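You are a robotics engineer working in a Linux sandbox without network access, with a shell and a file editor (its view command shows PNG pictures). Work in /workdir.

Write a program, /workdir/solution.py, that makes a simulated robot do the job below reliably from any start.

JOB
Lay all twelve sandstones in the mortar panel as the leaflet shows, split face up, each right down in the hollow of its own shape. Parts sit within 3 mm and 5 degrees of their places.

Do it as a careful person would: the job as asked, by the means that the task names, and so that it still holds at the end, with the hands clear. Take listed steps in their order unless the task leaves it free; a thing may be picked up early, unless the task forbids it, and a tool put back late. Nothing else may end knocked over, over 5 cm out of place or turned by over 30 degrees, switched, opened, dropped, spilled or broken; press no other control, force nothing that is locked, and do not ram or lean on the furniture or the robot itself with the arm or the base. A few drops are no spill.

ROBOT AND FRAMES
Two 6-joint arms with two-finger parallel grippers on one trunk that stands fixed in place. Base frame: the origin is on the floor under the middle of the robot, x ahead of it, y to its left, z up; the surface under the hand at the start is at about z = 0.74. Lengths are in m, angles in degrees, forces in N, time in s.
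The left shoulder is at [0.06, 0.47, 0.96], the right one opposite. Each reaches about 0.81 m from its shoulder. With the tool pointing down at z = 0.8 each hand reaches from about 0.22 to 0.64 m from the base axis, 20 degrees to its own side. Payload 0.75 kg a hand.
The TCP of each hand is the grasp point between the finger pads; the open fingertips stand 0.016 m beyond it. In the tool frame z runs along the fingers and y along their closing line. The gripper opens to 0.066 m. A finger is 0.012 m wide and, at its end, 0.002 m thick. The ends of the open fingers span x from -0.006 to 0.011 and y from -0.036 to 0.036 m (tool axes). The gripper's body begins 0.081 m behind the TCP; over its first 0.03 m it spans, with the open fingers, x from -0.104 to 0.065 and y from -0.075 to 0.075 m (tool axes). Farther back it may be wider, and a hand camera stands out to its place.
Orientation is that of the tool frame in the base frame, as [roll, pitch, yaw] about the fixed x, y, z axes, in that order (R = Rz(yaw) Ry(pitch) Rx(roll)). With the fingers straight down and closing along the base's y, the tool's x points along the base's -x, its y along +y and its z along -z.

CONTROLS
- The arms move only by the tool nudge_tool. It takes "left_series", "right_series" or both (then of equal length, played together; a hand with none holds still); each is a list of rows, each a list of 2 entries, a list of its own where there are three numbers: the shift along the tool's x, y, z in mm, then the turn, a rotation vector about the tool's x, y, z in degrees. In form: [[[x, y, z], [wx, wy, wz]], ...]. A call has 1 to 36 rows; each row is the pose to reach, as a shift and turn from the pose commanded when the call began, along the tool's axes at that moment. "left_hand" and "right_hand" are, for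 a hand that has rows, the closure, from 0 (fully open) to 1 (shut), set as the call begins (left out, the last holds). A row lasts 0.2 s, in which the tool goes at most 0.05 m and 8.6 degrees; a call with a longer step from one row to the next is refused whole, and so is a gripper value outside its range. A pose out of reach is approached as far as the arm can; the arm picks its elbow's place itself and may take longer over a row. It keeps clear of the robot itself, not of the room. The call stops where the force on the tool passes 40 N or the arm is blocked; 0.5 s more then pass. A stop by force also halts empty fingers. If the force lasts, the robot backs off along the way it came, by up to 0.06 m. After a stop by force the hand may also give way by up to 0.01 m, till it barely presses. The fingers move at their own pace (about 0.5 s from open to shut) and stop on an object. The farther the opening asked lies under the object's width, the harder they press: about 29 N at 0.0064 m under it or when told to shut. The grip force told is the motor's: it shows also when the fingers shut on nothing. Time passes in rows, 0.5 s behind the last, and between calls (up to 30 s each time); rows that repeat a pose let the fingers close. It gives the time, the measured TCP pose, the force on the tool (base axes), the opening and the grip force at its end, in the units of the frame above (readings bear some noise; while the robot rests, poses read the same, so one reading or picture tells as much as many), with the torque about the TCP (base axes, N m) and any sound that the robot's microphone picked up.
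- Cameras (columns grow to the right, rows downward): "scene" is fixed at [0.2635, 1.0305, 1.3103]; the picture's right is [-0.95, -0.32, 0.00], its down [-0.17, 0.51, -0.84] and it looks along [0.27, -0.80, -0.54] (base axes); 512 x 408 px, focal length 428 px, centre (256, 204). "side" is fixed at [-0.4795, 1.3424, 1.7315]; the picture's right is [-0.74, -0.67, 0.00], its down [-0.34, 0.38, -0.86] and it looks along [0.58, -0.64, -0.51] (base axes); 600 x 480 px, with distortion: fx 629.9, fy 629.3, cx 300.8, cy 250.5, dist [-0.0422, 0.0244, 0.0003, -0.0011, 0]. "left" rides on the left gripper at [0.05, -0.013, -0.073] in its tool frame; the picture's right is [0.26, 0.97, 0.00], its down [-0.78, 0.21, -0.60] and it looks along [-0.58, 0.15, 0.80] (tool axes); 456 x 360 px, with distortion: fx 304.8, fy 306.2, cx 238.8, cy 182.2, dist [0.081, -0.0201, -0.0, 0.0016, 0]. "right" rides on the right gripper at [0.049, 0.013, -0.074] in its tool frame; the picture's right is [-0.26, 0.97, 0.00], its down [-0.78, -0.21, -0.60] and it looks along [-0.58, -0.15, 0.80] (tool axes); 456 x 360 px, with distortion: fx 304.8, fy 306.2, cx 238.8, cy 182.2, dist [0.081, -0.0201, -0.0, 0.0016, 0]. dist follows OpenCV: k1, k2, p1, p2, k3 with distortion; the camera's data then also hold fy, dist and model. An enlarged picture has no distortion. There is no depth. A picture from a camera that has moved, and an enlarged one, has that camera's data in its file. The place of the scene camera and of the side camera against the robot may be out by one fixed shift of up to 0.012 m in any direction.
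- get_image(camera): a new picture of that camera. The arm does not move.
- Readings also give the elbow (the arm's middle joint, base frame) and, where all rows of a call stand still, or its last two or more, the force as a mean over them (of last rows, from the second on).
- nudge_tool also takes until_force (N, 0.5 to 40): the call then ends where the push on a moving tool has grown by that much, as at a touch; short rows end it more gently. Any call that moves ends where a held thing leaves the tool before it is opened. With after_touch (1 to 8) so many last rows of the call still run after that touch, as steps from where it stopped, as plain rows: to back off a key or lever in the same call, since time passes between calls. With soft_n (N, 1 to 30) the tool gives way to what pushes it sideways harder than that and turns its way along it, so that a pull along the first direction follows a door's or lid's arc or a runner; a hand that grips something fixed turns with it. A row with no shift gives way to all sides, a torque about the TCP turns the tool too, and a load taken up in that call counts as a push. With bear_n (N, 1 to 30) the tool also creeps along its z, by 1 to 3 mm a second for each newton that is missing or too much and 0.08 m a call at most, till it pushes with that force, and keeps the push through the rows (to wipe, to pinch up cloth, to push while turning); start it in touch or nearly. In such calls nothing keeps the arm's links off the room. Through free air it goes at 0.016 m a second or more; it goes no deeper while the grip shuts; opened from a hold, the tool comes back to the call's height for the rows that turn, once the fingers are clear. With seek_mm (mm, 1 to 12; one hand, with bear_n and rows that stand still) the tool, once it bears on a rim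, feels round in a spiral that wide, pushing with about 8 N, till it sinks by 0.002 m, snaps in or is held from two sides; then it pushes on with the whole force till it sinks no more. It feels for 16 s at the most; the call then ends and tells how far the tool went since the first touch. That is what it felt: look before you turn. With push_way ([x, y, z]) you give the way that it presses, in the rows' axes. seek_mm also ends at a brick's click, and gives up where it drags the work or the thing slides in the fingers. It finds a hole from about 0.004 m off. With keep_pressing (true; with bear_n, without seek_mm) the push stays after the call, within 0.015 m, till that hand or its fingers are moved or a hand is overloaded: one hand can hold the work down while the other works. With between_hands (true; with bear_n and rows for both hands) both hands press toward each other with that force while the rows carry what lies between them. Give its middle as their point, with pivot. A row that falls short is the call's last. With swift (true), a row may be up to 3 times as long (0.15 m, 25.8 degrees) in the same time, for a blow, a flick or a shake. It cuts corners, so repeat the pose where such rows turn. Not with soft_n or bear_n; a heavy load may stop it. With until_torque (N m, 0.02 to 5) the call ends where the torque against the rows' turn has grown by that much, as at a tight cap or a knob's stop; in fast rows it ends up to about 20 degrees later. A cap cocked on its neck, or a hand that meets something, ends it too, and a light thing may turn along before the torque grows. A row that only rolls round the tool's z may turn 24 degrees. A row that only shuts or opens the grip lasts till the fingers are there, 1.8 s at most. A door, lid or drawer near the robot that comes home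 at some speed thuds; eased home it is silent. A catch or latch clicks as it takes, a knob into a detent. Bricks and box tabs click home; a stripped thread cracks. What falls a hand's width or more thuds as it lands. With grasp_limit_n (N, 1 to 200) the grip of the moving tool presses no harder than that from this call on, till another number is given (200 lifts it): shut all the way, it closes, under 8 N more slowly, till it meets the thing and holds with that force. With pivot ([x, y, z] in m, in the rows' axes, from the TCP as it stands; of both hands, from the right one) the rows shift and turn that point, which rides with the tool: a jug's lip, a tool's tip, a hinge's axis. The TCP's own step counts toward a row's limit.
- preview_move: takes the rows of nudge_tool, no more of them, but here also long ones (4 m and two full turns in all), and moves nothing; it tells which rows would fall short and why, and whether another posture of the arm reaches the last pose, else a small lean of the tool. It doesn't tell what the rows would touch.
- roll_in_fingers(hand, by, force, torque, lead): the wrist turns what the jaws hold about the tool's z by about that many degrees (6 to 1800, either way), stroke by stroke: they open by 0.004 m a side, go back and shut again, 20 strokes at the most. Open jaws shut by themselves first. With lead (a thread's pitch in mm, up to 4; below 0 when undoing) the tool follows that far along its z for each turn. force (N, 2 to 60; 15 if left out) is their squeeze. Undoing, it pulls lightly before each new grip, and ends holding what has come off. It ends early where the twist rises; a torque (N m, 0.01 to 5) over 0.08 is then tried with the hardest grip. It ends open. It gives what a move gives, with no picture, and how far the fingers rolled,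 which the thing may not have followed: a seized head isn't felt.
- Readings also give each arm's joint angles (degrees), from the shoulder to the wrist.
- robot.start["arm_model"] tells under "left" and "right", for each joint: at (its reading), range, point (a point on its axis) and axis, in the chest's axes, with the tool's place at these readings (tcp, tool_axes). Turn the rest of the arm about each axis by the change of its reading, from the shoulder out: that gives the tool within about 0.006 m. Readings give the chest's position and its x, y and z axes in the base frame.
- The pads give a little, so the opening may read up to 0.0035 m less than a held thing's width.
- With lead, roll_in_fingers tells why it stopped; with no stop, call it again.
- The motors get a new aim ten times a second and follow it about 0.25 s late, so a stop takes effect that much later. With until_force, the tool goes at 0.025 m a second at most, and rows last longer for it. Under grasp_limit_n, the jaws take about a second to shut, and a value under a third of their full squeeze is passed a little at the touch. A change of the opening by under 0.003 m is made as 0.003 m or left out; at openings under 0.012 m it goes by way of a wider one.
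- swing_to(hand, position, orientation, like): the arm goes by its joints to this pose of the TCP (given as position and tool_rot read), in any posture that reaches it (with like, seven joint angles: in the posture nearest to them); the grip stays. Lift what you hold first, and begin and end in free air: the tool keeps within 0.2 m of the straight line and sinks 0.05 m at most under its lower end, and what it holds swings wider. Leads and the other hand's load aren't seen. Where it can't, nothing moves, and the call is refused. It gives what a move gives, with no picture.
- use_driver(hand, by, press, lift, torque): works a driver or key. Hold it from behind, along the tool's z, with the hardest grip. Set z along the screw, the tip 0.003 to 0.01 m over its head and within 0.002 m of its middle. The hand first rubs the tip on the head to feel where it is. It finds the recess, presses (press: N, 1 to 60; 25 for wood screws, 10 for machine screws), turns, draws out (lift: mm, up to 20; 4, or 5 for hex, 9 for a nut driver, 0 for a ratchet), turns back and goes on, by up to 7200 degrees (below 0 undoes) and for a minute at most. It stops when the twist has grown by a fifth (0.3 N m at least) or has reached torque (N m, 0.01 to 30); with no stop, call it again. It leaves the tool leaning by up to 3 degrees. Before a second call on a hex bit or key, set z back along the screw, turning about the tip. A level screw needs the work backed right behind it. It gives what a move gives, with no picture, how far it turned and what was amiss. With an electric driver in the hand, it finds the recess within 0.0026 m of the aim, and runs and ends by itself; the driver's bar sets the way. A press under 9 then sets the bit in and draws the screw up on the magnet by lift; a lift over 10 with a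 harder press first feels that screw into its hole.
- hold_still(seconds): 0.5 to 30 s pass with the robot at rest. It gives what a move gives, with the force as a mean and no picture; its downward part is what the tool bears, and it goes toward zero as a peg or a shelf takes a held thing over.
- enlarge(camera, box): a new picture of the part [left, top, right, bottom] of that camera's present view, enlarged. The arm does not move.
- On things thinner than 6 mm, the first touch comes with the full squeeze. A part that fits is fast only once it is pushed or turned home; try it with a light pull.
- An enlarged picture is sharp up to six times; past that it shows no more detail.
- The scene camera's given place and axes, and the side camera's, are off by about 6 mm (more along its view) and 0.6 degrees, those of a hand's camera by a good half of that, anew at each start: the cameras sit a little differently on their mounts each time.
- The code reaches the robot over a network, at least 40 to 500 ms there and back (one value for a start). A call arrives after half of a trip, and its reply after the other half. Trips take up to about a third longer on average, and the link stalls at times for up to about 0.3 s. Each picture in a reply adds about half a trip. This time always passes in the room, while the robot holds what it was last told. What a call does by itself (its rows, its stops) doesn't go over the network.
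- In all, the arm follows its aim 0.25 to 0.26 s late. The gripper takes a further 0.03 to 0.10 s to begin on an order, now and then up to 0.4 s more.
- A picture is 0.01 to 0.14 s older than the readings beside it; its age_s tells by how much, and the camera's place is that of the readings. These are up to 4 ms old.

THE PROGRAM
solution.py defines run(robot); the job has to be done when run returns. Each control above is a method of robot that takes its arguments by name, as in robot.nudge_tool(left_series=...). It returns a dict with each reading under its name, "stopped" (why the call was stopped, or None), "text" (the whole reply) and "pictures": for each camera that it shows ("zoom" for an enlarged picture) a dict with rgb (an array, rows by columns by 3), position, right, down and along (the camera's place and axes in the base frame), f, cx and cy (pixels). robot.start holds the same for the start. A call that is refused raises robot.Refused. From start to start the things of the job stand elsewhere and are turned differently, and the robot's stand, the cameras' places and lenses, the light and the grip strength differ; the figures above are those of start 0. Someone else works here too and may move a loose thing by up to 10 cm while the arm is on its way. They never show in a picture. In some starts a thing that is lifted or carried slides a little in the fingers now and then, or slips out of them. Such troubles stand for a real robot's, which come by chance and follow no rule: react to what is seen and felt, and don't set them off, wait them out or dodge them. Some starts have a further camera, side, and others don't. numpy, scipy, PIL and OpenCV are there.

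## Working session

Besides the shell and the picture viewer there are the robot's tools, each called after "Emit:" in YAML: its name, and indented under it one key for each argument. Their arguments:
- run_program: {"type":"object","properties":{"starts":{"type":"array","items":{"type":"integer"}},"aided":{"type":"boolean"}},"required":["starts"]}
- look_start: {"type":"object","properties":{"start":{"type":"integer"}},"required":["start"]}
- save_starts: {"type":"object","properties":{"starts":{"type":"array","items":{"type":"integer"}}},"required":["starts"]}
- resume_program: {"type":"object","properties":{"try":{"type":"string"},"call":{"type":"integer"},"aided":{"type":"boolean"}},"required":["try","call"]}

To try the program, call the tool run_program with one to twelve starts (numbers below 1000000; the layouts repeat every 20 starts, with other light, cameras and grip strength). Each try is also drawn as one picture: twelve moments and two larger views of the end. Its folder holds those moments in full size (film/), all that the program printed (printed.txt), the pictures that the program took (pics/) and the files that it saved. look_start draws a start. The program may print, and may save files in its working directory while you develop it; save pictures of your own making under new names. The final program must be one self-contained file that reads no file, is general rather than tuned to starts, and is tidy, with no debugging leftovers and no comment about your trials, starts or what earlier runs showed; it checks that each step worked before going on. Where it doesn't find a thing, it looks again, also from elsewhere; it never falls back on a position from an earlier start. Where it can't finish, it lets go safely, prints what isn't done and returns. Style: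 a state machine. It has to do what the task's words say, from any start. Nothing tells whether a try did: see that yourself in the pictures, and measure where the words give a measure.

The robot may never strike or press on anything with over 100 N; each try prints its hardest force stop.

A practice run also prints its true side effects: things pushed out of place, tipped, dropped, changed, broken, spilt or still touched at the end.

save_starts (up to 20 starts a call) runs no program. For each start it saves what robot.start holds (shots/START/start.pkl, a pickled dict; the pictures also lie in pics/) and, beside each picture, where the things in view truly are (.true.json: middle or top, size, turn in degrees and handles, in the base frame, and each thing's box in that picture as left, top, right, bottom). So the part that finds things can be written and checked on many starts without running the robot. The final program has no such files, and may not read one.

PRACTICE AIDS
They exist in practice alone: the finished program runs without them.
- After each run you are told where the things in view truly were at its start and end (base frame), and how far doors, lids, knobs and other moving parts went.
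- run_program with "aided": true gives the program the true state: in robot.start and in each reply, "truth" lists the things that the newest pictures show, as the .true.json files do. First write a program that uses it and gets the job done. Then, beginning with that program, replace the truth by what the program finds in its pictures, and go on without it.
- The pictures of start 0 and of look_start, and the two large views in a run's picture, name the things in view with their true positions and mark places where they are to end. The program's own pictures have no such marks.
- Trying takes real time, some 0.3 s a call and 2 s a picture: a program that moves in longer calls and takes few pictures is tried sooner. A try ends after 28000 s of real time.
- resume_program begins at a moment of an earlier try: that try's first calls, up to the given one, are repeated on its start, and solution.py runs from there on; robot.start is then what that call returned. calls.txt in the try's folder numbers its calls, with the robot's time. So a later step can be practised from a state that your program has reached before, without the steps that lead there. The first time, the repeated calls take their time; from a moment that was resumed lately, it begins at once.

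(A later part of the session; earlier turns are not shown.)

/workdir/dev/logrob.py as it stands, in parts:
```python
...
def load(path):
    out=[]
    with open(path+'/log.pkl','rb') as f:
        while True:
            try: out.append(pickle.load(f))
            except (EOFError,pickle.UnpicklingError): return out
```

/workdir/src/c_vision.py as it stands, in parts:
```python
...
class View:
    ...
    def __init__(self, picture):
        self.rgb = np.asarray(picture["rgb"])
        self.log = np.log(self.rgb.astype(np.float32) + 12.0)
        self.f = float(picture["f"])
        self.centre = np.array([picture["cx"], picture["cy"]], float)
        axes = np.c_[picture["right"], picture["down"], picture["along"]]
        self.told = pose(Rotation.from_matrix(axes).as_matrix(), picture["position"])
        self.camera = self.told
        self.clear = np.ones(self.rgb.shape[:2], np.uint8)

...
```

```bash
cd /workdir; cat src/g_job.py | sed -n 1,330p
```

```text
# ---------------------------------------------------------------------------------------------
# The job
# ---------------------------------------------------------------------------------------------

PATIENCE = 120        # states that may be spent on one stone
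HOVER = 0.032         # height of a stone over its seat while it is aligned
FEEL = np.array([[0, 0], [0, 0], [2, 0], [-2, 0], [0, 2], [0, -2], [4, 0], [-4, 0]]) / 1000   # tried at a rim


def survey_points(sweep):
    """Points to look at for each arm, in a zigzag over the work area; each sweep is a little offset."""
    x, y = [(0.0, 0.0), (0.03, 0.1), (-0.04, 0.05), (0.04, -0.05)][sweep % 4]
    points = [np.array([ahead + x, aside + y, RIB_Z]) for k, aside in enumerate(np.arange(-0.3, 0.71, 0.2))
              for ahead in (0.38, 0.6)[::1 if k % 2 else -1]]
    return {"left": [p for p in points if p[1] > 0.02], "right": [p for p in points if p[1] <= 0.02]}


class Job:
    """The state machine.  Each state is a method that does one step and returns the next state."""

    def __init__(self, robot):
        self.robot, self.table = robot, Table()
        self.arms = [Arm(robot, side) for side in ("left", "right")]
        self.arm = self.arms[0]       # the arm that is out; the other waits at its home
        self.stone = None             # the stone whose turn it is
        self.hold = None              # its pose in the hand, while it is held
        self.lost_at = None           # where it was when it went missing
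        self.goal = None              # pose of the hand at which it sits in its hollow
        self.panel_home, self.panel_in_doubt, self.hollow_in_doubt = None, False, False
        self.clues = []               # fits of things that may be stones and weren't seen from near
        self.examined = []            # places seen from near, each with the hand's pose then
        self.taking = None            # the arm, grip and opening that have been planned
        self.shove = None             # the push that has been planned
        self.in_the_way = []          # a stone to be put aside before the work goes on
        self.failed_grips, self.pushes, self.abandoned, self.confirmed = [], [], [], []
        self.count = collections.Counter()

    def run(self):
        state = self.start
        while state is not None:
            note('--', state.__name__, STONES.index(self.stone) if self.stone else '', self.arm.side, 't=%.0f' % self.arm.reply['t']) #dbg
            snapshot(self, state) #dbg
            if self.tally("states") > PATIENCE and state not in (self.set_down, self.recover):
                state = self.abandon
            try:
                state = state()
            except (Interrupted, self.robot.Refused) as trouble:
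                note('!! trouble', repr(trouble)) #dbg
                state = self.recover if self.tally("troubles") < 12 else None
        self.report()

    def tally(self, what):
        """Count one more of something for the present stone."""
        self.count[what, self.stone] += 1
        return self.count[what, self.stone]

    def report(self):
        missing = [stone.name for stone in STONES if stone not in self.table.laid]
        print("Not laid: " + ", ".join(missing) if missing else "All twelve stones are laid.")

    # -- moving and looking ---------------------------------------------------------------------

    def extent(self):
        """Points of the hand and of what it holds, in the hand's frame."""
        held = [] if self.hold is None else [apply(self.hold, self.stone.corners)]
        return np.concatenate([HAND_BODY, *both_fingers(FINGER, self.arm.opening), *held])

    def travel(self, T):
        """Rise to a safe height, cross over and come down to a pose of the hand."""
        arm, extent = self.arm, self.extent()
        floor, pace = (TRAVEL_Z, FAST) if self.hold is None else (CARRY_Z, CARRY)
        rise, fall = (max(floor - apply(U, extent)[:, 2].min(), 0.0) for U in (arm.hand, T))
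        if rise > 0.005:
            arm.go(raised(arm.hand, rise), CARRY)

        def trespass(bow):
            way = arm.way_to(raised(T, fall), np.linspace(0.0, 1.0, 21), bow)[2:-2]
            swept = np.concatenate([apply(arm.hand_at(q), extent) for q in way])
            return max(-self.table.room_to_surroundings(swept), floor - 0.014 - swept[:, 2].min(), 0.0)

        if trespass(0.0): note('   bow', [trespass(b) * 1000 for b in (0.0, 0.04, 0.08, 0.14)]) #dbg
        arm.go(raised(T, fall), pace, min((0.0, 0.04, 0.08, 0.14), key=trespass))
        if fall > 0.002:
            arm.go(T, CARRY)

    def use(self, arm):
        """Make this the arm that is out."""
        if arm is not self.arm:
            self.travel(self.arm.home)
            self.arm = arm
        return arm

    def nearest_arm(self, point):
        return min(self.arms, key=lambda arm: norm(SHOULDER[arm.side] - point))

    def views_of(self, points, distance, stale=()):
        """A view of each point by the arm that is out, each from another side than the last."""
        views, T = [], None
        for point in points:
            T = viewpoint(self.arm, self.table, point, distance, T, stale)
            if T is not None:
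                self.travel(T)
                views.append(self.arm.look())
        return views

    def panel_in(self, view):
        """The panel's pose as a near view shows it; None if the panel isn't where it was."""
        hidden_by = self.table.stones() + ([] if self.hold is None else [(self.stone, view.hand @ self.hold)])
        hold = weights((0.3, 0.3, 0.7), (0.003, 0.003, 0.001))
        fit = Fit(PANEL, [view], self.table.panel, hold, (0.006, 0.004, 0.002), hidden_by)
        note('   panel %.2f %.2f %d' % (fit.support, fit.weakest, fit.seen), mm(inv(self.table.panel) @ fit.pose)); shot('panel', fit) #dbg
        if fit.seen < 20:
            return fit.pose if fit.weakest > 0.6 else self.table.panel
        return fit.pose if fit.weakest > 0.35 else None

    def register(self, views):
        """Update the panel's pose from near views and make them agree with it; whether it was there."""
        poses = [self.panel_in(view) for view in views]
        if not poses or any(T is None for T in poses):
            return False
        mean = np.mean([pose_twist(inv(self.table.panel) @ T) for T in poses], axis=0)
        self.table.panel = levelled(self.table.panel @ twist_pose(mean), RIB_Z)
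        for view, T in zip(views, poses):
            view.camera = self.table.panel @ inv(T) @ view.camera
        return True

    def take_stock(self, views, stones, centre, radius, heights, thorough=False):
        """Note where the views show any of these stones within a circle.

        A faint likeness to a stone that is known to lie far away counts only as a clue.
        """
        table = self.table

        def wanted_at(point):
            return norm(point[:2] - centre[:2]) < radius and table.could_lie_at(point)

        known = [(stone, T) for stone, T in table.loose.items() if stone in stones]
        fixed = [(body, T) for body, T in table.bodies() if body not in table.loose]
        found, places = recognise(views, stones, known, wanted_at, heights, fixed, thorough)
        self.clues = [clue for clue in self.clues if not wanted_at(clue.pose[:3, 3])]
        if thorough:
            table.loose = {stone: T for stone, T in table.loose.items() if not wanted_at(T[:3, 3])}
        else:
            self.clues += [fit for fit in places if fit.merit > 0.35]
        for stone, fit in found.items():
            if fit.merit < 0.7 and norm(table.loose.get(stone, fit.pose)[:3, 3] - fit.pose[:3, 3]) > radius + 0.1:
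                self.clues += [] if fit in self.clues else [fit]
                note('   ignored', STONES.index(stone), '%.2f' % fit.merit, fit.pose[:3, 3] * 1000) #dbg
                continue
            table.note(stone, fit.pose)
            note('   found', STONES.index(stone), '%.2f' % fit.merit, fit.pose[:3, 3] * 1000, 'yaw %.0f tilt %.0f' % (yaw_of(fit.pose), tilt_of(fit.pose))); thorough and shot('found', fit) #dbg

    def examine(self, point):
        """Look at a place from near, and note what stone lies there."""
        stale = [T for place, T in self.examined if norm(place - point) < 0.03]
        views = self.views_of([point + 0.015 * Z] * 2, 0.19, stale)
        self.examined += [(point, view.hand) for view in views]
        if over_panel(self.table.panel, point, 0.02):
            self.register(views)
        stones = [stone for stone in STONES if stone not in self.table.laid]
        self.take_stock(views, stones, point, 0.04, [max(point[2], TABLE_Z) + 0.025], thorough=True)

    def holding(self):
        return self.hold is not None and self.arm.opening > 0.02

    def measure_hold(self, view, guesses=()):
        """Find the held stone's pose in the hand; whether the view showed it."""
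        fit = fit_held(self.stone, view, [self.hold, *guesses])
        change = inv(view.hand @ self.hold) @ fit.pose
        note('   hold %.2f %.2f %d col %.1f' % (fit.support, fit.weakest, fit.seen, face_error(self.stone, [view], fit.pose)), mm(change), 'open %.1f' % (1000 * (self.arm.opening - self.stone.width))); shot('hold', fit) #dbg
        if fit.support < 0.4:
            return False
        self.hold = self.hold @ twist_pose(pose_twist(change) * (1.0 if self.stone.moved_by(change) > 0.003 else 0.5))
        return True

    def let_go(self, opening):
        """Open the fingers so far, note the stone where it then lies and draw the hand out."""
        arm = self.arm
        self.table.note(self.stone, arm.hand @ self.hold)
        self.hold, arm.load = None, 0.0
        arm.grip(opening)
        self.back_out()

    def back_out(self):
        arm = self.arm
        arm.go(shift(*0.025 * way_out(arm.hand)) @ arm.hand, SLOW)
        arm.grip(FULL_OPENING)

    # -- states: getting to know the table --------------------------------------------------------

    def start(self):
        for arm in self.arms:
            arm.swing(arm.home)
        return self.find_panel

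    def find_panel(self):
        """Find the panel roughly, with a hand's camera from high above."""
        laid = [(stone, stone.seat) for stone in self.table.laid]
        for y in (0.18, 0.35, 0.0, 0.52, -0.18):
            point = np.array([0.48, y, RIB_Z])
            self.use(self.nearest_arm(point))
            for view in self.views_of([point], 0.36):
                fit = search_panel(view, laid)
                note('   panel search', fit and (fit.support, fit.seen, fit.pose[:3, 3])) #dbg
                if fit is not None and fit.support > 0.5 and fit.seen > 100:
                    self.table.panel = levelled(fit.pose, RIB_Z)
                    return self.calibrate if self.panel_home is None else self.locate_panel
        return self.find_panel if self.tally("panel searches") < 3 else self.finish

    def calibrate(self):
        """View the panel in many postures to learn each arm's joint offsets and camera mount."""
        table, sightings = self.table, []
        for arm in reversed(self.arms):
            self.use(arm)
            for T in calibration_poses(arm, table.panel, 9):
                self.travel(T)
                view = arm.look()
                fit = search_panel(view, near=table.panel)
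                if fit is not None and fit.support > 0.45:
                    sightings.append((view, fit))
        table.panel, sightings = calibrate(self.arms, sightings, table.panel)
        for arm in self.arms:
            own = [(view, fit) for view, fit in sightings if view.arm is arm]
            if len(own) < 5 or not arm.find_fingers([view for view, _ in own]):
                return self.find_panel if self.tally("calibrations") < 3 else self.finish
            arm.find_grey(own)
            note('   ', arm.side, len(own), arm.tips[:3, 3] * 1000, arm.offsets, mm(arm.mount_error)) #dbg
        self.panel_home = table.panel
        note('   panel at', table.panel[:3, 3] * 1000, yaw_of(table.panel)) #dbg
        return self.survey

    def locate_panel(self):
        """Find the panel exactly after it has been moved."""
        table = self.table
        self.use(self.nearest_arm(table.panel[:3, 3]))
        laid = [(stone, stone.seat) for stone in table.laid]
        for view in self.views_of([table.panel[:3, 3]] * 2, 0.3):
            fit = search_panel(view, laid, near=table.panel)
            note('   panel search', fit and (fit.support, fit.weakest, fit.seen, mm(inv(table.panel) @ fit.pose))) #dbg
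            if fit is not None and fit.weakest > 0.45 and fit.seen > 60:
                table.panel, self.panel_in_doubt = levelled(fit.pose, RIB_Z), False
                return self.choose
        return self.find_panel

    def survey(self):
        """Look over the whole work area for the stones and for bare table."""
        points, views = survey_points(self.count["surveys"]), []
        self.count["surveys"] += 1
        for arm in sorted(self.arms, key=lambda arm: arm is not self.arm):
            self.use(arm)
            views += self.views_of(points[arm.side], 0.33)
        self.table.draw_maps(views)
        stones = [stone for stone in STONES if stone not in self.table.laid]
        self.take_stock(views, stones, WORK_CORNER + WORK_SIZE / 2, 0.75, [BOARD_Z + 0.023])
        self.table.complete_maps()
        shot_map(self.table) #dbg
        return self.choose

    def choose(self):
        """Take the next stone in the leaflet's order."""
        wanted = self.in_the_way + [stone for stone in STONES if stone not in self.abandoned]
        todo = [stone for stone in wanted if stone not in self.table.laid]
        if self.panel_in_doubt:
            return self.locate_panel
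        if self.hollow_in_doubt:
            return self.look_into_hollow
        if not todo:
            return self.second_round if self.abandoned and not self.count["rounds"] else self.check_all
        if self.stone is not todo[0]:
            self.stone, self.lost_at, self.failed_grips, self.pushes = todo[0], None, [], []
        return self.panel_move(todo) or (self.inspect if self.stone in self.table.loose else self.search)

    def panel_move(self, todo):
        """The state that shifts the panel, if that is called for before these stones are laid."""
        if self.table.strays():
            return None
        if any(lay_cost(self.arms, self.table, stone) > PULL_COST for stone in todo):
            return self.pull_panel if self.count["pulls"] < 3 else None
        drifted = self.count["pulls"] and norm(self.way_home()) > DRIFT_LIMIT
        return self.return_panel if drifted and self.count["returns"] < 3 else None

    def way_home(self):
        return self.panel_home[:3, 3] - self.table.panel[:3, 3]

    def pull_panel(self):
        """Draw the panel a little nearer, for hollows at the very end of the arms' reach."""
        table = self.table
        self.count["pulls"] += 1
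        hard = [stone for stone in STONES if stone not in table.laid and lay_cost(self.arms, table, stone) > 1.0]
        move = plan_pull(self.arms, table, hard, self.panel_home)
        return self.choose if move is None or norm(move) < 0.006 else self.shift_panel(move)

    def return_panel(self):
        """Take the panel back toward its first place, once those hollows are filled."""
        self.count["returns"] += 1
        return self.shift_panel(0.012 * unit(self.way_home()))

    def shift_panel(self, move):
        """Slide the panel along, with the shut fingers in a corner of a hollow."""
        table, hook = self.table, plan_hook(self.arms, self.table, unit(move))
        note('   pull', move * 1000, hook and hook[1][:3, 3] * 1000) #dbg
        if hook is None:
            return self.choose
        arm, hand, way = self.use(hook[0]), hook[1], unit(move)
        self.travel(raised(hand, 0.03))
        if self.panel_in(arm.look()) is None:
            return self.locate_panel
        arm.grip(0.0)
        arm.settle(raised(hand, 0.018), 0.002)
        arm.go(hand, SLOW)
        slope = 0.35 * way[:2] @ unit(hand[:2, 3] - SHOULDER[arm.side][:2])   # the arm rises as it pulls
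        distance, aim, gone, aside = norm(move) + 0.003, 0.006, 0.0, 0.0
        while gone < distance and aim - gone < 0.045 and abs(aside) < 0.008 and arm.force < 33.0:
            aim += 0.006 if distance - gone > 0.015 else 0.003
            arm.go(shift(*aim * way + slope * (aim - gone) * Z) @ hand, SLOW)
            gone, aside = [way, np.cross(Z, way)] @ (arm.hand[:3, 3] - hand[:3, 3])
            note('   pulled %.0f %.1f' % (aim * 1000, gone * 1000), (arm.hand[:3, 3] - hand[:3, 3]) * 1000, arm.reply[arm.side + '_contact_force']) #dbg
        arm.go(shift(*(gone - 0.005) * way) @ hand, SLOW)
        self.back_out()
        table.panel = shift(*max(gone - 0.004, 0.0) * way) @ table.panel
        return self.locate_panel

    # -- states: finding and taking a stone -------------------------------------------------------

    def inspect(self):
        """Look from near at where the stone was last seen."""
        table, stone = self.table, self.stone
        point, plan = table.loose[stone][:3, 3], plan_pick(self.arms, table, stone, DETOUR_COST)
        self.use(plan[0] if plan else self.nearest_arm(point))
        self.examine(point)
```

```bash
cd /workdir; cat src/g_job.py | sed -n 330,640p
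```

```text
        self.examine(point)
        if stone not in table.loose:
            self.lost_at, self.in_the_way = point, []
            return self.choose
        return self.check if table.is_seated(stone, table.loose[stone]) else self.plan

    def search(self):
        """Look for a missing stone: round its last place, at likely things, then everywhere."""
        table, stone = self.table, self.stone
        clues = best_first(clue for clue in self.clues
                           if norm(np.subtract(TINTS[clue.body.colour], TINTS[stone.colour])[:2]) < 0.1)
        clues.sort(key=lambda clue: (clue.body.colour != stone.colour, clue.merit > 0.75))
        if self.lost_at is not None:
            point, self.lost_at = self.lost_at, None
            self.use(self.nearest_arm(point))
            stones = [other for other in STONES if other not in table.laid and
                      (other not in table.loose or norm(table.loose[other][:3, 3] - point) < 0.18)]
            self.take_stock(self.views_of([point] * 3, 0.3), stones, point, 0.18, [BOARD_Z + 0.02, RIB_Z + 0.03])
        elif clues and self.tally("clues") % 6:
            self.clues.remove(clues[0])
            self.use(self.nearest_arm(clues[0].pose[:3, 3]))
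            self.examine(clues[0].pose[:3, 3])
            if stone in table.loose:
                return self.plan
        else:
            return self.survey if self.tally("surveys") < 4 else self.abandon
        return self.inspect if stone in table.loose else self.search

    def plan(self):
        """Choose a grip; if there is no good one, turn the stone or clear its surroundings first."""
        table, stone = self.table, self.stone
        point = table.loose[stone][:3, 3]
        if not over_panel(table.panel, point) and self.puts_aside(table.strays()):
            return self.choose
        detour_cost = DETOUR_COST * (1 + self.count["set down", stone])
        self.taking = plan_pick(self.arms, table, stone, detour_cost, self.failed_grips)
        cost = np.inf if self.taking is None else self.taking[1].cost
        if cost > PUSH_COST + 2.0 * len(self.pushes) and not over_panel(table.panel, point):
            self.shove = plan_push(self.nearest_arm(point), table, stone, self.pushes)
            if self.shove is not None:
                return self.push
        if cost > CLEAR_COST and self.puts_aside(neighbours(self.nearest_arm(point), table, stone)):
            return self.choose
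        if self.taking is None:
            return self.inspect if self.tally("out of reach") < 5 else self.abandon
        return self.pick

    def puts_aside(self, stones):
        """Have the first of these stones put aside before the present one is taken; whether that is to be."""
        if not stones or self.in_the_way or self.tally("clearings") > 3:
            return False
        self.in_the_way = stones[:1]
        return True

    def pick(self):
        """Take the stone, after a last look at it from between the open fingers."""
        table, stone = self.table, self.stone
        arm, grip, opening = self.use(self.taking[0]), *self.taking[1:]
        note('   grip', arm.side, desc(grip), 'cost %.1f' % grip.cost, 'lay' if grip in grips(stone, True) else 'fetch', opening, arm.joints_for(table.loose[stone] @ grip.hand)) #dbg
        place = table.loose[stone]
        back = shift(*(grip.depth + 0.012) * way_out(place @ grip.hand))
        self.travel(back @ place @ grip.hand)
        view = arm.look()
        fit = Fit(stone, [view], place, weights((1.0, 1.0, 3.0), (0.005, 0.005, 0.002)), (0.009, 0.005, 0.003, 0.002),
                  table.bodies(without=stone))
        note('   pre %.2f %.2f %d col %.1f' % (fit.support, fit.weakest, fit.seen, face_error(stone, [view], fit.pose)), mm(inv(place) @ fit.pose)); shot('pre', fit) #dbg
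        if not is_convincing(fit, [view]):
            self.failed_grips.append(grip)
            return self.inspect
        table.note(stone, fit.pose)
        place = table.loose[stone]
        hand = place @ grip.hand
        if arm.strain(hand, back @ hand, slack=True) == np.inf:
            return self.plan
        if opening < FULL_OPENING:
            arm.grip(opening)
        arm.settle(back @ hand, 0.0015)
        arm.go(hand, SLOW, learn=True)
        arm.settle(hand, 0.0018, tries=2)
        note('   down', mm(inv(place) @ arm.hand @ inv(grip.hand)), arm.reply[arm.side + '_contact_force']) #dbg
        if arm.hand[2, 3] - hand[2, 3] < 0.004:
            self.hold = inv(arm.hand) @ place
            arm.grip(0.0)
            note('   shut %.1f' % (1000 * (arm.opening - stone.width)), mm(inv(place) @ arm.hand @ inv(grip.hand))) #dbg
        if self.hold is None or not -0.005 < arm.opening - stone.width < 0.014:
            self.hold = None
            self.failed_grips.append(grip)
            arm.grip(opening)
            self.back_out()
            return self.inspect
        del table.loose[stone]
        arm.load = stone.mass
        self.failed_grips.append(grip)
        arm.go(shift(*0.03 * way_out(hand)) @ hand, SLOW)
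        along, _, height = (inv(self.hold) @ inv(grip.hand))[:3, 3]
        askew, self.hold = self.hold, inv(shift(along, 0.0, height) @ grip.square)
        if not self.holding():
            return self.recover
        return self.carry if self.measure_hold(arm.look(), [askew]) else self.set_down

    def push(self):
        """Turn a stone that lies awkwardly, by pushing on its side with the shut fingers."""
        table, stone = self.table, self.stone
        course, end = self.shove
        arm = self.use(self.nearest_arm(table.loose[stone][:3, 3]))
        self.pushes.append(course[0])
        note('   push', course[0][:3, 3] * 1000, course[-1][:3, 3] * 1000, arm.joints_for(course[0]), 'to', end[:3, 3] * 1000, yaw_of(end)) #dbg
        self.travel(raised(course[0], 0.035))
        arm.grip(0.0)
        arm.settle(raised(course[0], 0.02), 0.002)
        arm.go(course[0], SLOW)
        note('   pushing', (arm.hand - course[0])[:3, 3] * 1000, arm.reply[arm.side + '_contact_force']) #dbg
        if arm.hand[2, 3] < course[0][2, 3] + 0.006:
            arm.follow([arm.joints_for(T) for T in course[1:]])
            note('   pushed', (arm.hand - course[-1])[:3, 3] * 1000, arm.reply[arm.side + '_contact_force']) #dbg
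            arm.go(shift(*(course[-2] - course[-1])[:3, 3]) @ arm.hand, SLOW)
            table.note(stone, end)
        arm.go(raised(arm.hand, 0.03), SLOW)
        arm.grip(FULL_OPENING)
        self.failed_grips = []
        return self.inspect

    # -- states: laying it ------------------------------------------------------------------------

    def carry(self):
        """Bring the stone over its hollow, if it can be laid as it is held."""
        cost, seat = plan_lay(self.arm, self.table, self.stone, self.hold, slack=True)
        note('   lay cost %.1f' % cost, mm(inv(self.hold) @ FINGERS_DOWN)) #dbg
        limit = lay_cost(self.arms, self.table, self.stone) + DETOUR_COST * (1 + self.count["set down", self.stone])
        if self.stone in self.in_the_way or not cost < limit:
            return self.set_down
        self.travel(raised(self.table.panel @ seat @ inv(self.hold), HOVER))
        return self.align

    def align(self):
        """Measure the held stone and the hollow in one picture, and aim accordingly."""
        arm, table, stone = self.arm, self.table, self.stone
        if not self.holding():
            return self.recover
        view = arm.look()
        if not self.measure_hold(view):
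            return self.set_down
        panel = self.panel_in(view)
        if panel is None and self.tally("panel doubts") % 4 == 1:
            self.panel_in_doubt = True
            return self.set_down
        cost, seat = plan_lay(arm, table, stone, self.hold, slack=True)
        if cost == np.inf:
            return self.set_down
        feel = FEEL[self.count["blocked", stone] % len(FEEL)]
        self.goal = levelled(table.panel if panel is None else panel) @ shift(*feel) @ seat @ inv(self.hold)
        if not arm.is_at(raised(self.goal, HOVER), 0.007):
            arm.go(raised(self.goal, HOVER), SLOW)
            return self.align
        return self.insert

    def insert(self):
        """Lower the stone gently into its hollow, and let go if it went right down."""
        arm, stone = self.arm, self.stone
        arm.settle(raised(self.goal, 0.018))
        note('   over', mm(inv(self.goal @ self.hold) @ arm.hand @ self.hold)) #dbg
        arm.go(raised(self.goal, -0.003), CREEP)
        note('   in', mm(inv(self.goal @ self.hold) @ arm.hand @ self.hold), arm.reply[arm.side + '_contact_force']) #dbg
        if not self.holding():
            return self.recover
        height = arm.hand[2, 3] - self.goal[2, 3]
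        if height > 0.0045:
            arm.go(raised(self.goal, HOVER), SLOW)
            self.hollow_in_doubt = height > HOLLOW_DEPTH + 0.006
            return self.align if self.tally("blocked") % len(FEEL) and not self.hollow_in_doubt else self.set_down
        self.let_go(stone.width + RELEASE_GAP)
        return self.check

    def look_into_hollow(self):
        """See what has stopped the stone above the ribs."""
        point = (self.table.panel @ self.stone.seat)[:3, 3]
        self.use(self.nearest_arm(point))
        self.examine(point)
        self.hollow_in_doubt = False
        return self.choose

    def set_down(self):
        """Put the stone on a free place, turned so that it can be taken for laying."""
        arm, table, stone = self.arm, self.table, self.stone
        if not self.holding():
            return self.recover
        self.tally("set down")
        for _ in range(3):
            place = plan_set_down(arm, self.arms, table, stone, self.hold, stone in self.in_the_way)
            note('   set down at', place is not None and (place[:3, 3], yaw_of(place), tilt_of(place))) #dbg
            if place is None:
                place = self.below()
                break
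            self.travel(raised(place @ inv(self.hold), 0.025))
            if not self.holding():
                return self.recover
            before = self.hold
            self.measure_hold(arm.look())
            if stone.moved_by(inv(before) @ self.hold) < 0.006:
                break
        arm.go(raised(place @ inv(self.hold), -0.003), SLOW)
        note('   put', mm(inv(place) @ arm.hand @ self.hold)) #dbg
        self.let_go(min(stone.width + 0.02, FULL_OPENING))
        table.note(stone, table.lying(table.loose[stone]))
        self.failed_grips, self.in_the_way = [], []
        return self.choose if self.count["set down", stone] % 4 else self.survey

    def below(self):
        """The held stone's pose once it has come straight down on whatever is under it."""
        place = self.arm.hand @ self.hold
        while self.table.room(apply(place, self.stone.corners)) > 0.001:
            place = raised(place, -0.002)
        return place

    def check(self):
        """See from two sides that the stone is right down in its hollow."""
        table, stone = self.table, self.stone
        views = self.views_of([apply(table.panel @ stone.seat, 0.02 * Z)] * 2, 0.18)
        if not self.register(views):
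            return self.locate_panel
        if not self.seen_seated(stone, views):
            return self.inspect if self.tally("doubts") < 6 else self.abandon
        del table.loose[stone]
        table.laid.append(stone)
        return self.choose

    def seen_seated(self, stone, views):
        seat = self.table.panel @ stone.seat
        fit = Fit(stone, views, seat, weights(4.0, 0.004), (0.006, 0.004, 0.002), self.table.bodies(without=stone))
        note('   seat', STONES.index(stone), '%.2f %.2f %d col %.1f' % (fit.support, fit.weakest, fit.seen, face_error(stone, views, fit.pose)), mm(inv(seat) @ fit.pose), 'top %.1f' % (1000 * (apply(inv(seat) @ fit.pose, stone.top)[:, 2].max() - stone.height))); shot('seat', fit) #dbg
        return is_convincing(fit, views) and self.table.is_seated(stone, fit.pose)

    # -- states: ending, and troubles ---------------------------------------------------------------

    def check_all(self):
        """Look over the finished panel; a stone that seems amiss is checked again from near."""
        table, self.stone = self.table, None
        self.use(self.nearest_arm(table.panel[:3, 3]))
        views = self.views_of(apply(table.panel, [[x, 0.0, 0.01] for x in (-0.09, -0.09, 0.09, 0.09)]), 0.25)
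        if not self.register(views):
            return self.locate_panel
        for stone in [stone for stone in table.laid if stone not in self.confirmed]:
            self.confirmed.append(stone)
            if not self.seen_seated(stone, showing(views, apply(table.panel @ stone.seat, stone.height * Z))):
                table.laid.remove(stone)
                table.note(stone, table.panel @ stone.seat)
        return self.finish if set(table.laid + self.abandoned) == set(STONES) else self.choose

    def recover(self):
        """After a stop or a lost stone: get the hand into free air and take up the work again."""
        arm, table = self.arm, self.table
        if arm.aim is None:
            return self.start
        if self.hold is not None:
            arm.grip(0.0)
            if not self.holding():
                print(f"The {self.stone.name} has slipped out of the fingers; looking for it.")
                point = (arm.hand @ self.hold)[:3, 3]
                note('!! lost the stone at', point) #dbg
                table.loose.pop(self.stone, None)
                self.hold, self.lost_at, arm.load = None, np.r_[point[:2], BOARD_Z], 0.0
        arm.lift_clear(TRAVEL_Z + 0.03)
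        if self.hold is not None:
            table.loose.pop(self.stone, None)
            return self.carry if self.measure_hold(arm.look()) else self.set_down
        arm.grip(FULL_OPENING)
        if self.panel_home is None:
            return self.find_panel
        return self.survey if table.bare is None else self.choose

    def abandon(self):
        """Leave a stone that can't be laid, and go on with the others."""
        if self.stone is None:
            return self.finish()
        if self.holding():
            self.set_down()
        self.abandoned.append(self.stone)
        self.stone, self.in_the_way, self.hollow_in_doubt = None, [], False
        return self.choose

    def second_round(self):
        """Try again those stones that were left, now that the others are out of the way."""
        self.abandoned, self.count = [], collections.Counter(rounds=1)
        return self.survey

    def finish(self):
        self.travel(self.arm.home)
        return None


def run(robot):
    robot = start_logging(robot) #dbg
    Job(robot).run()
```

```bash
cd /workdir; cat src/e_table.py; cat dev/mont.py; cat dev/mk.sh; cat dev/resume.py
```

```text
# ---------------------------------------------------------------------------------------------
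# What is on the table
# ---------------------------------------------------------------------------------------------

BOARD_Z = TABLE_Z + BOARD_HEIGHT
TRAVEL_Z, CARRY_Z = 0.83, 0.808    # lowest point of the hand on its way, empty and with a stone
WORK_CORNER, WORK_SIZE, WORK_CELL = np.array([0.2, -0.45]), np.array([0.6, 1.25]), 0.005
MAP_SHAPE = tuple(np.rint(WORK_SIZE[::-1] / WORK_CELL).astype(int))
BOARD_HUE, WOOD_HUE = (-0.25, 0.06), (0.17, 0.33)    # log of red over green and of green over blue


def on_map(cells, points):
    """What a map of the work area holds under each of the points."""
    indices = np.rint((points[:, :2] - WORK_CORNER) / WORK_CELL).astype(int)
    columns, rows = np.clip(indices, 0, np.array(MAP_SHAPE[::-1]) - 1).T
    return cells[rows, columns]


def well_inside(area):
    """The cells of an area of the map that are 15 mm from its edge or more."""
    return WORK_CELL * cv2.distanceTransform(np.pad(np.uint8(area), 1), cv2.DIST_L2, 5)[1:-1, 1:-1] > 0.015


def distance_map(body, T):
    """How far each cell of the map is from a body, seen from above."""
    x, y = np.meshgrid(*(corner + WORK_CELL * np.arange(cells) for corner, cells in zip(WORK_CORNER, MAP_SHAPE[::-1])))
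    middle = np.full_like(x, apply(T, body.corners)[:, 2].mean())
    return body.distance(T, np.stack([x, y, middle], -1).reshape(-1, 3)).reshape(MAP_SHAPE)


class Table:
    """Where the panel, the stones and the leaflet were last seen, and maps of what lies under them."""

    def __init__(self):
        self.panel, self.loose, self.laid = None, {}, []
        self.leaflet = 0.7, 0.0, np.inf    # x of its foot, y of its middle and half its width
        self.bare = None                   # where the table top bears nothing but the panel and stones
        self.ground = np.full(MAP_SHAPE, BOARD_Z)

    def stones(self, without=None):
        """Stones with their poses."""
        stones = [*self.loose.items(), *((stone, self.panel @ stone.seat) for stone in self.laid)]
        return [(stone, T) for stone, T in stones if stone is not without]

    def bodies(self, without=None):
        return [] if self.panel is None else [(PANEL, self.panel), *self.stones(without)]

    def room_to_surroundings(self, points):
        """Distance from the robot's stand and from the leaflet, which leans behind the panel."""
        x, y, z = points.T
        foot, middle, half = self.leaflet
        return min(np.maximum(x - 0.2, z - 0.845).min(),
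                   np.maximum(foot + 0.5 * (z - TABLE_Z) - x, abs(y - middle) - half).min())

    def room(self, points, without=None):
        """How far the nearest of the points is from anything that they should not touch."""
        middle, spread = points.mean(0), norm(np.ptp(points, axis=0))
        gaps = [body.distance(T, points).min() - 0.001 * (body is not PANEL) for body, T in self.bodies(without)
                if body is PANEL or norm(T[:3, 3] - middle) < spread + 0.07]
        seen_low = max(TABLE_Z - self.loose[without][2, 3], 0.0) if without in self.loose else 0.0
        height = (points[:, 2] + seen_low - on_map(self.ground, points)).min()
        return min(height, self.room_to_surroundings(points), *gaps)

    def fits_hand(self, T, opening, without=None):
        """Whether the hand, opened so far, touches nothing at this pose."""
        return (self.room(apply(T, np.concatenate(both_fingers(FINGER, opening))), without) > 0.001
                and self.room(apply(T, HAND_BODY), without) > 0.008)

    def lying(self, T):
        """The pose of a stone that has come to lie flat at this place."""
        return levelled(T, on_map(self.ground, T[None, :3, 3])[0])

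    def could_lie_at(self, point):
        """Whether the middle of a loose stone's underside could be at this point."""
        x, y, z = abs(apply(inv(self.panel), point) - [0.0, 0.0, -PANEL_HEIGHT])
        in_frame = z < PANEL_HEIGHT - 0.006 and -0.025 < max([x, y] - PANEL_OUTLINE[2]) < 0.01
        in_stone = any(norm(apply(self.panel, stone.seat[:3, 3]) - point) < 0.022 for stone in self.laid)
        return self.room_to_surroundings(point[None]) > -0.02 and not in_frame and not in_stone

    def note(self, stone, T):
        """A loose stone has been seen at pose T, so no other lies there."""
        self.loose = {other: U for other, U in self.loose.items() if norm(U[:3, 3] - T[:3, 3]) > 0.03}
        self.loose[stone] = levelled(T) if tilt_of(T) < 3.5 else T

    def is_seated(self, stone, T):
        """Whether a stone at pose T is right down in its hollow."""
        error = inv(self.panel @ stone.seat) @ T
        moved = apply(error, stone.top) - stone.top
        return moved[:, 2].max() < 0.004 and norm(moved[:, :2].mean(0)) < 0.003 and abs(yaw_of(error)) < 4.5

    def strays(self):
        """The loose stones that lie on the panel, but not in their own hollows."""
        return [stone for stone, T in self.loose.items()
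                if over_panel(self.panel, T[:3, 3]) and not self.is_seated(stone, T)]

    def draw_maps(self, views):
        """Tell by their hues where the bare wood, the green boards and the white leaflet are."""
        maps = [view.from_above(WORK_CORNER, WORK_SIZE, TABLE_Z, WORK_CELL) for view in views]
        known = np.array([known for _, known in maps])

        def hues_like(hue):
            return np.array([-np.diff(view.against_grey(image, hue)) for (image, _), view in zip(maps, views)])

        def coloured(hue, tolerance, share, among=known):
            votes = (among & (norm(hues_like(hue) - hue, axis=-1) < tolerance)).sum(0)
            return cv2.medianBlur(np.uint8(votes > share * known.sum(0)), 3)

        paper = coloured((0.0, 0.0), 0.1, 0.5)
        wood = coloured(np.median(hues_like(WOOD_HUE)[known], axis=0), 0.15, 0.6) * (1 - paper)
        green = coloured(BOARD_HUE, 0.15, 0.3, known & [image.max(-1) < GLARE for image, _ in maps])
        self.bare = cv2.morphologyEx(wood, cv2.MORPH_CLOSE, np.ones((5, 5), np.uint8)) > 0
        self.ground[:] = TABLE_Z
        for patch in cv2.findContours(green, cv2.RETR_EXTERNAL, cv2.CHAIN_APPROX_SIMPLE)[0]:
            cv2.fillConvexPoly(self.ground, np.int32(np.rint(cv2.boxPoints(cv2.minAreaRect(patch)))), BOARD_Z)
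        white = np.argwhere(paper)[:, ::-1] * WORK_CELL + WORK_CORNER
        x, y = white[(white[:, 0] > 0.68) & (abs(white[:, 1] - self.panel[1, 3]) < 0.32)].T
        self.leaflet = 0.7, self.panel[1, 3], 0.3
        if len(x) > 200:
            foot = np.percentile(x, 2)
            right, left = np.percentile(y[x < foot + 0.04], (1, 99))
            self.leaflet = foot - 0.008, (right + left) / 2, max(0.425 - (left - right) / 2, 0.215)

    def complete_maps(self):
        """There is bare table under and behind the panel and the stones, unless a board lies there."""
        for body, T in self.bodies():
            self.bare |= distance_map(body, T) < 0.03
        self.bare &= self.ground == TABLE_Z

    def free_spots(self, stone):
        """Places (x, y, z, yaw) where this stone could lie, well clear of the next to be laid.

        The boards count only if it is known where all the other stones are.
        """
        free = well_inside(self.bare)
        if len(self.stones(without=stone)) == len(STONES) - 1:
            free |= well_inside(self.ground > TABLE_Z)
        first = next(other for other in STONES if other not in self.laid)
        for body, T in self.bodies(without=stone):
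            free &= distance_map(body, T) > (0.14 if body is first else 0.028)
        points = at_height(lattice(WORK_CORNER, WORK_CORNER + WORK_SIZE, 0.025), 0.0)
        footprint = np.r_[stone.face, stone.rim(6)]
        return [(*point[:2], height, yaw) for yaw in range(0, 360, 30)
                for point, height in zip(points, on_map(self.ground, points))
                if on_map(free, point[None])[0] and on_map(free, point + footprint @ rot(Z, yaw).T).all()]


def viewpoint(arm, table, point, distance, unlike, stale):
    """A pose from which an arm's camera sees a point well.

    It looks from another side than the pose unlike, and keeps away from the stale poses.
    """
    options = []
    for yaw in range(-180, 180, 20):
        for pitch in (-48, -38, -28, -18, -8, 2, 12, 22):
            for far in (1.0, 1.25, 1.5):
                T = arm.pose_to_see(point, yaw, pitch, far * distance)
                cost = arm.strain(T) + min(((pitch + 12) / 18) ** 2, 1.2 if pitch < 0 else 9.0) + 5.0 * (far - 1.0)
                if cost < np.inf and T[2, 3] > TRAVEL_Z:
                    cost += abs(arm.joints_for(T) - arm.q).max() / 150
                    cost += sum(1.0 for U in stale if norm(U - T) < 0.6)
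                    if unlike is not None:
                        cost += 5.0 * max(0.0, unlike[:2, 0] @ T[:2, 0])
                    options.append((cost, T))
    options.sort(key=lambda option: option[0])
    return next((T for _, T in options if table.room(apply(T, HAND_BODY)) > 0.03), None)


import pickle,sys,numpy as np,cv2
def load(i): return pickle.load(open(f'/workdir/shots/{i}/start.pkl','rb'))
if __name__=='__main__':
  for g in range(0,20,4):
    rows=[]
    for i in range(g,g+4):
        s=load(i)
        ims=[]
        for c in ['scene','left','right']:
            im=s['pictures'][c]['rgb']
            can=np.zeros((408,512,3),np.uint8); h,w=im.shape[:2]; 
            if h>408 or w>512: 
                k=min(408/h,512/w); im=cv2.resize(im,None,fx=k,fy=k); h,w=im.shape[:2]
            can[:h,:w]=im
            cv2.putText(can,f'{i} {c}',(5,20),0,0.6,(255,255,0),2)
            ims.append(can)
        rows.append(np.hstack(ims))
    cv2.imwrite(f'/workdir/view/m{g}.png',np.vstack(rows)[...,::-1])
#!/bin/bash
# mk.sh [probe.py]: practice build with logging;  mk.sh final: clean build
cd /workdir
if [ "$1" == final ]; then cat src/*.py | grep -v '#dbg$' | sed 's/ as trouble:/:/' > solution.py
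else (cat src/*.py; cat dev/dbg.py; [ -n "$1" ] && cat $1) > solution.py; fi
python -c "import solution"
import sys,pickle,base64,subprocess
# resume.py RUN T [state] [extra.py]: build solution.py that goes on from the snapshot at robot time T
run,t=sys.argv[1],float(sys.argv[2]); S=[]
with open(f'/workdir/runs/{run}/snaps.pkl','rb') as F:
    while True:
        try: S.append(pickle.load(F))
        except EOFError: break
name=sys.argv[3] if len(sys.argv)>3 and sys.argv[3]!='-' else None
n,st,tt,blob=min((s for s in S if name in(None,s[1])),key=lambda s:abs(s[2]-t))
del S; sys.path.insert(0,'/workdir/dev'); import lib,io,zlib
class R(lib._Counted):
    def __init__(s): pass
b=io.BytesIO(); lib._P(b).dump(lib.restore(R(),blob).__dict__); blob=zlib.compress(b.getvalue())
extra=open(sys.argv[4]).read() if len(sys.argv)>4 else 'def tweak(job): pass\n'
open('/tmp/probe.py','w').write(extra+f"""
def run(robot):
    rb = start_logging(robot); rb.n = {n}; job = restore(rb, base64.b64decode({base64.b64encode(blob)!r}))
    for a in job.arms: a.reply = dict(t={tt})
    job.start = job.{st}; tweak(job); job.run()
""")
subprocess.run(['/workdir/dev/mk.sh','/tmp/probe.py']); print('call',n,st,tt)
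```

```bash
cd /workdir; cat > dev/calls.py <<'E'
import sys,glob,json,cv2,numpy as np,os
# calls.py RUN first_call last_call [out]: sheet of the program's own pictures, with call, time and camera place
run,a,b=sys.argv[1],int(sys.argv[2]),int(sys.argv[3]); out=sys.argv[4] if len(sys.argv)>4 else 'calls'
calls=[l.split() for l in open(f'runs/{run}/calls.txt')]; en=[c for c in calls if c[3]=='enlarge']
pics=sorted(glob.glob(f'runs/{run}/pics/*_zoom.png'),key=lambda p:int(os.path.basename(p).split('_')[0]))
print(len(en),len(pics)); tiles=[]
for c,p in zip(en,pics):
    if a<=int(c[0])<=b:
        j=json.load(open(p[:-4]+'.json')); im=cv2.resize(cv2.imread(p),(400,316),interpolation=cv2.INTER_AREA)
        pos=np.round(np.array(j['position'])*1000).astype(int)
        cv2.putText(im,f'{c[0]} {c[1]}s {pos}',(3,14),0,0.5,(0,0,0),3); cv2.putText(im,f'{c[0]} {c[1]}s {pos}',(3,14),0,0.5,(0,255,255),1); tiles.append(im)
while len(tiles)%4: tiles.append(np.zeros_like(tiles[0]))
cv2.imwrite(f'view/{out}.png',np.vstack([np.hstack(tiles[i:i+4]) for i in range(0,len(tiles),4)]))
E
python dev/calls.py 030_start73 326 405 c1;  python dev/calls.py 030_start73 406 481 c2; python dev/calls.py 030_start73 482 570 c3
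```

```text
261 261
261 261
261 261
```

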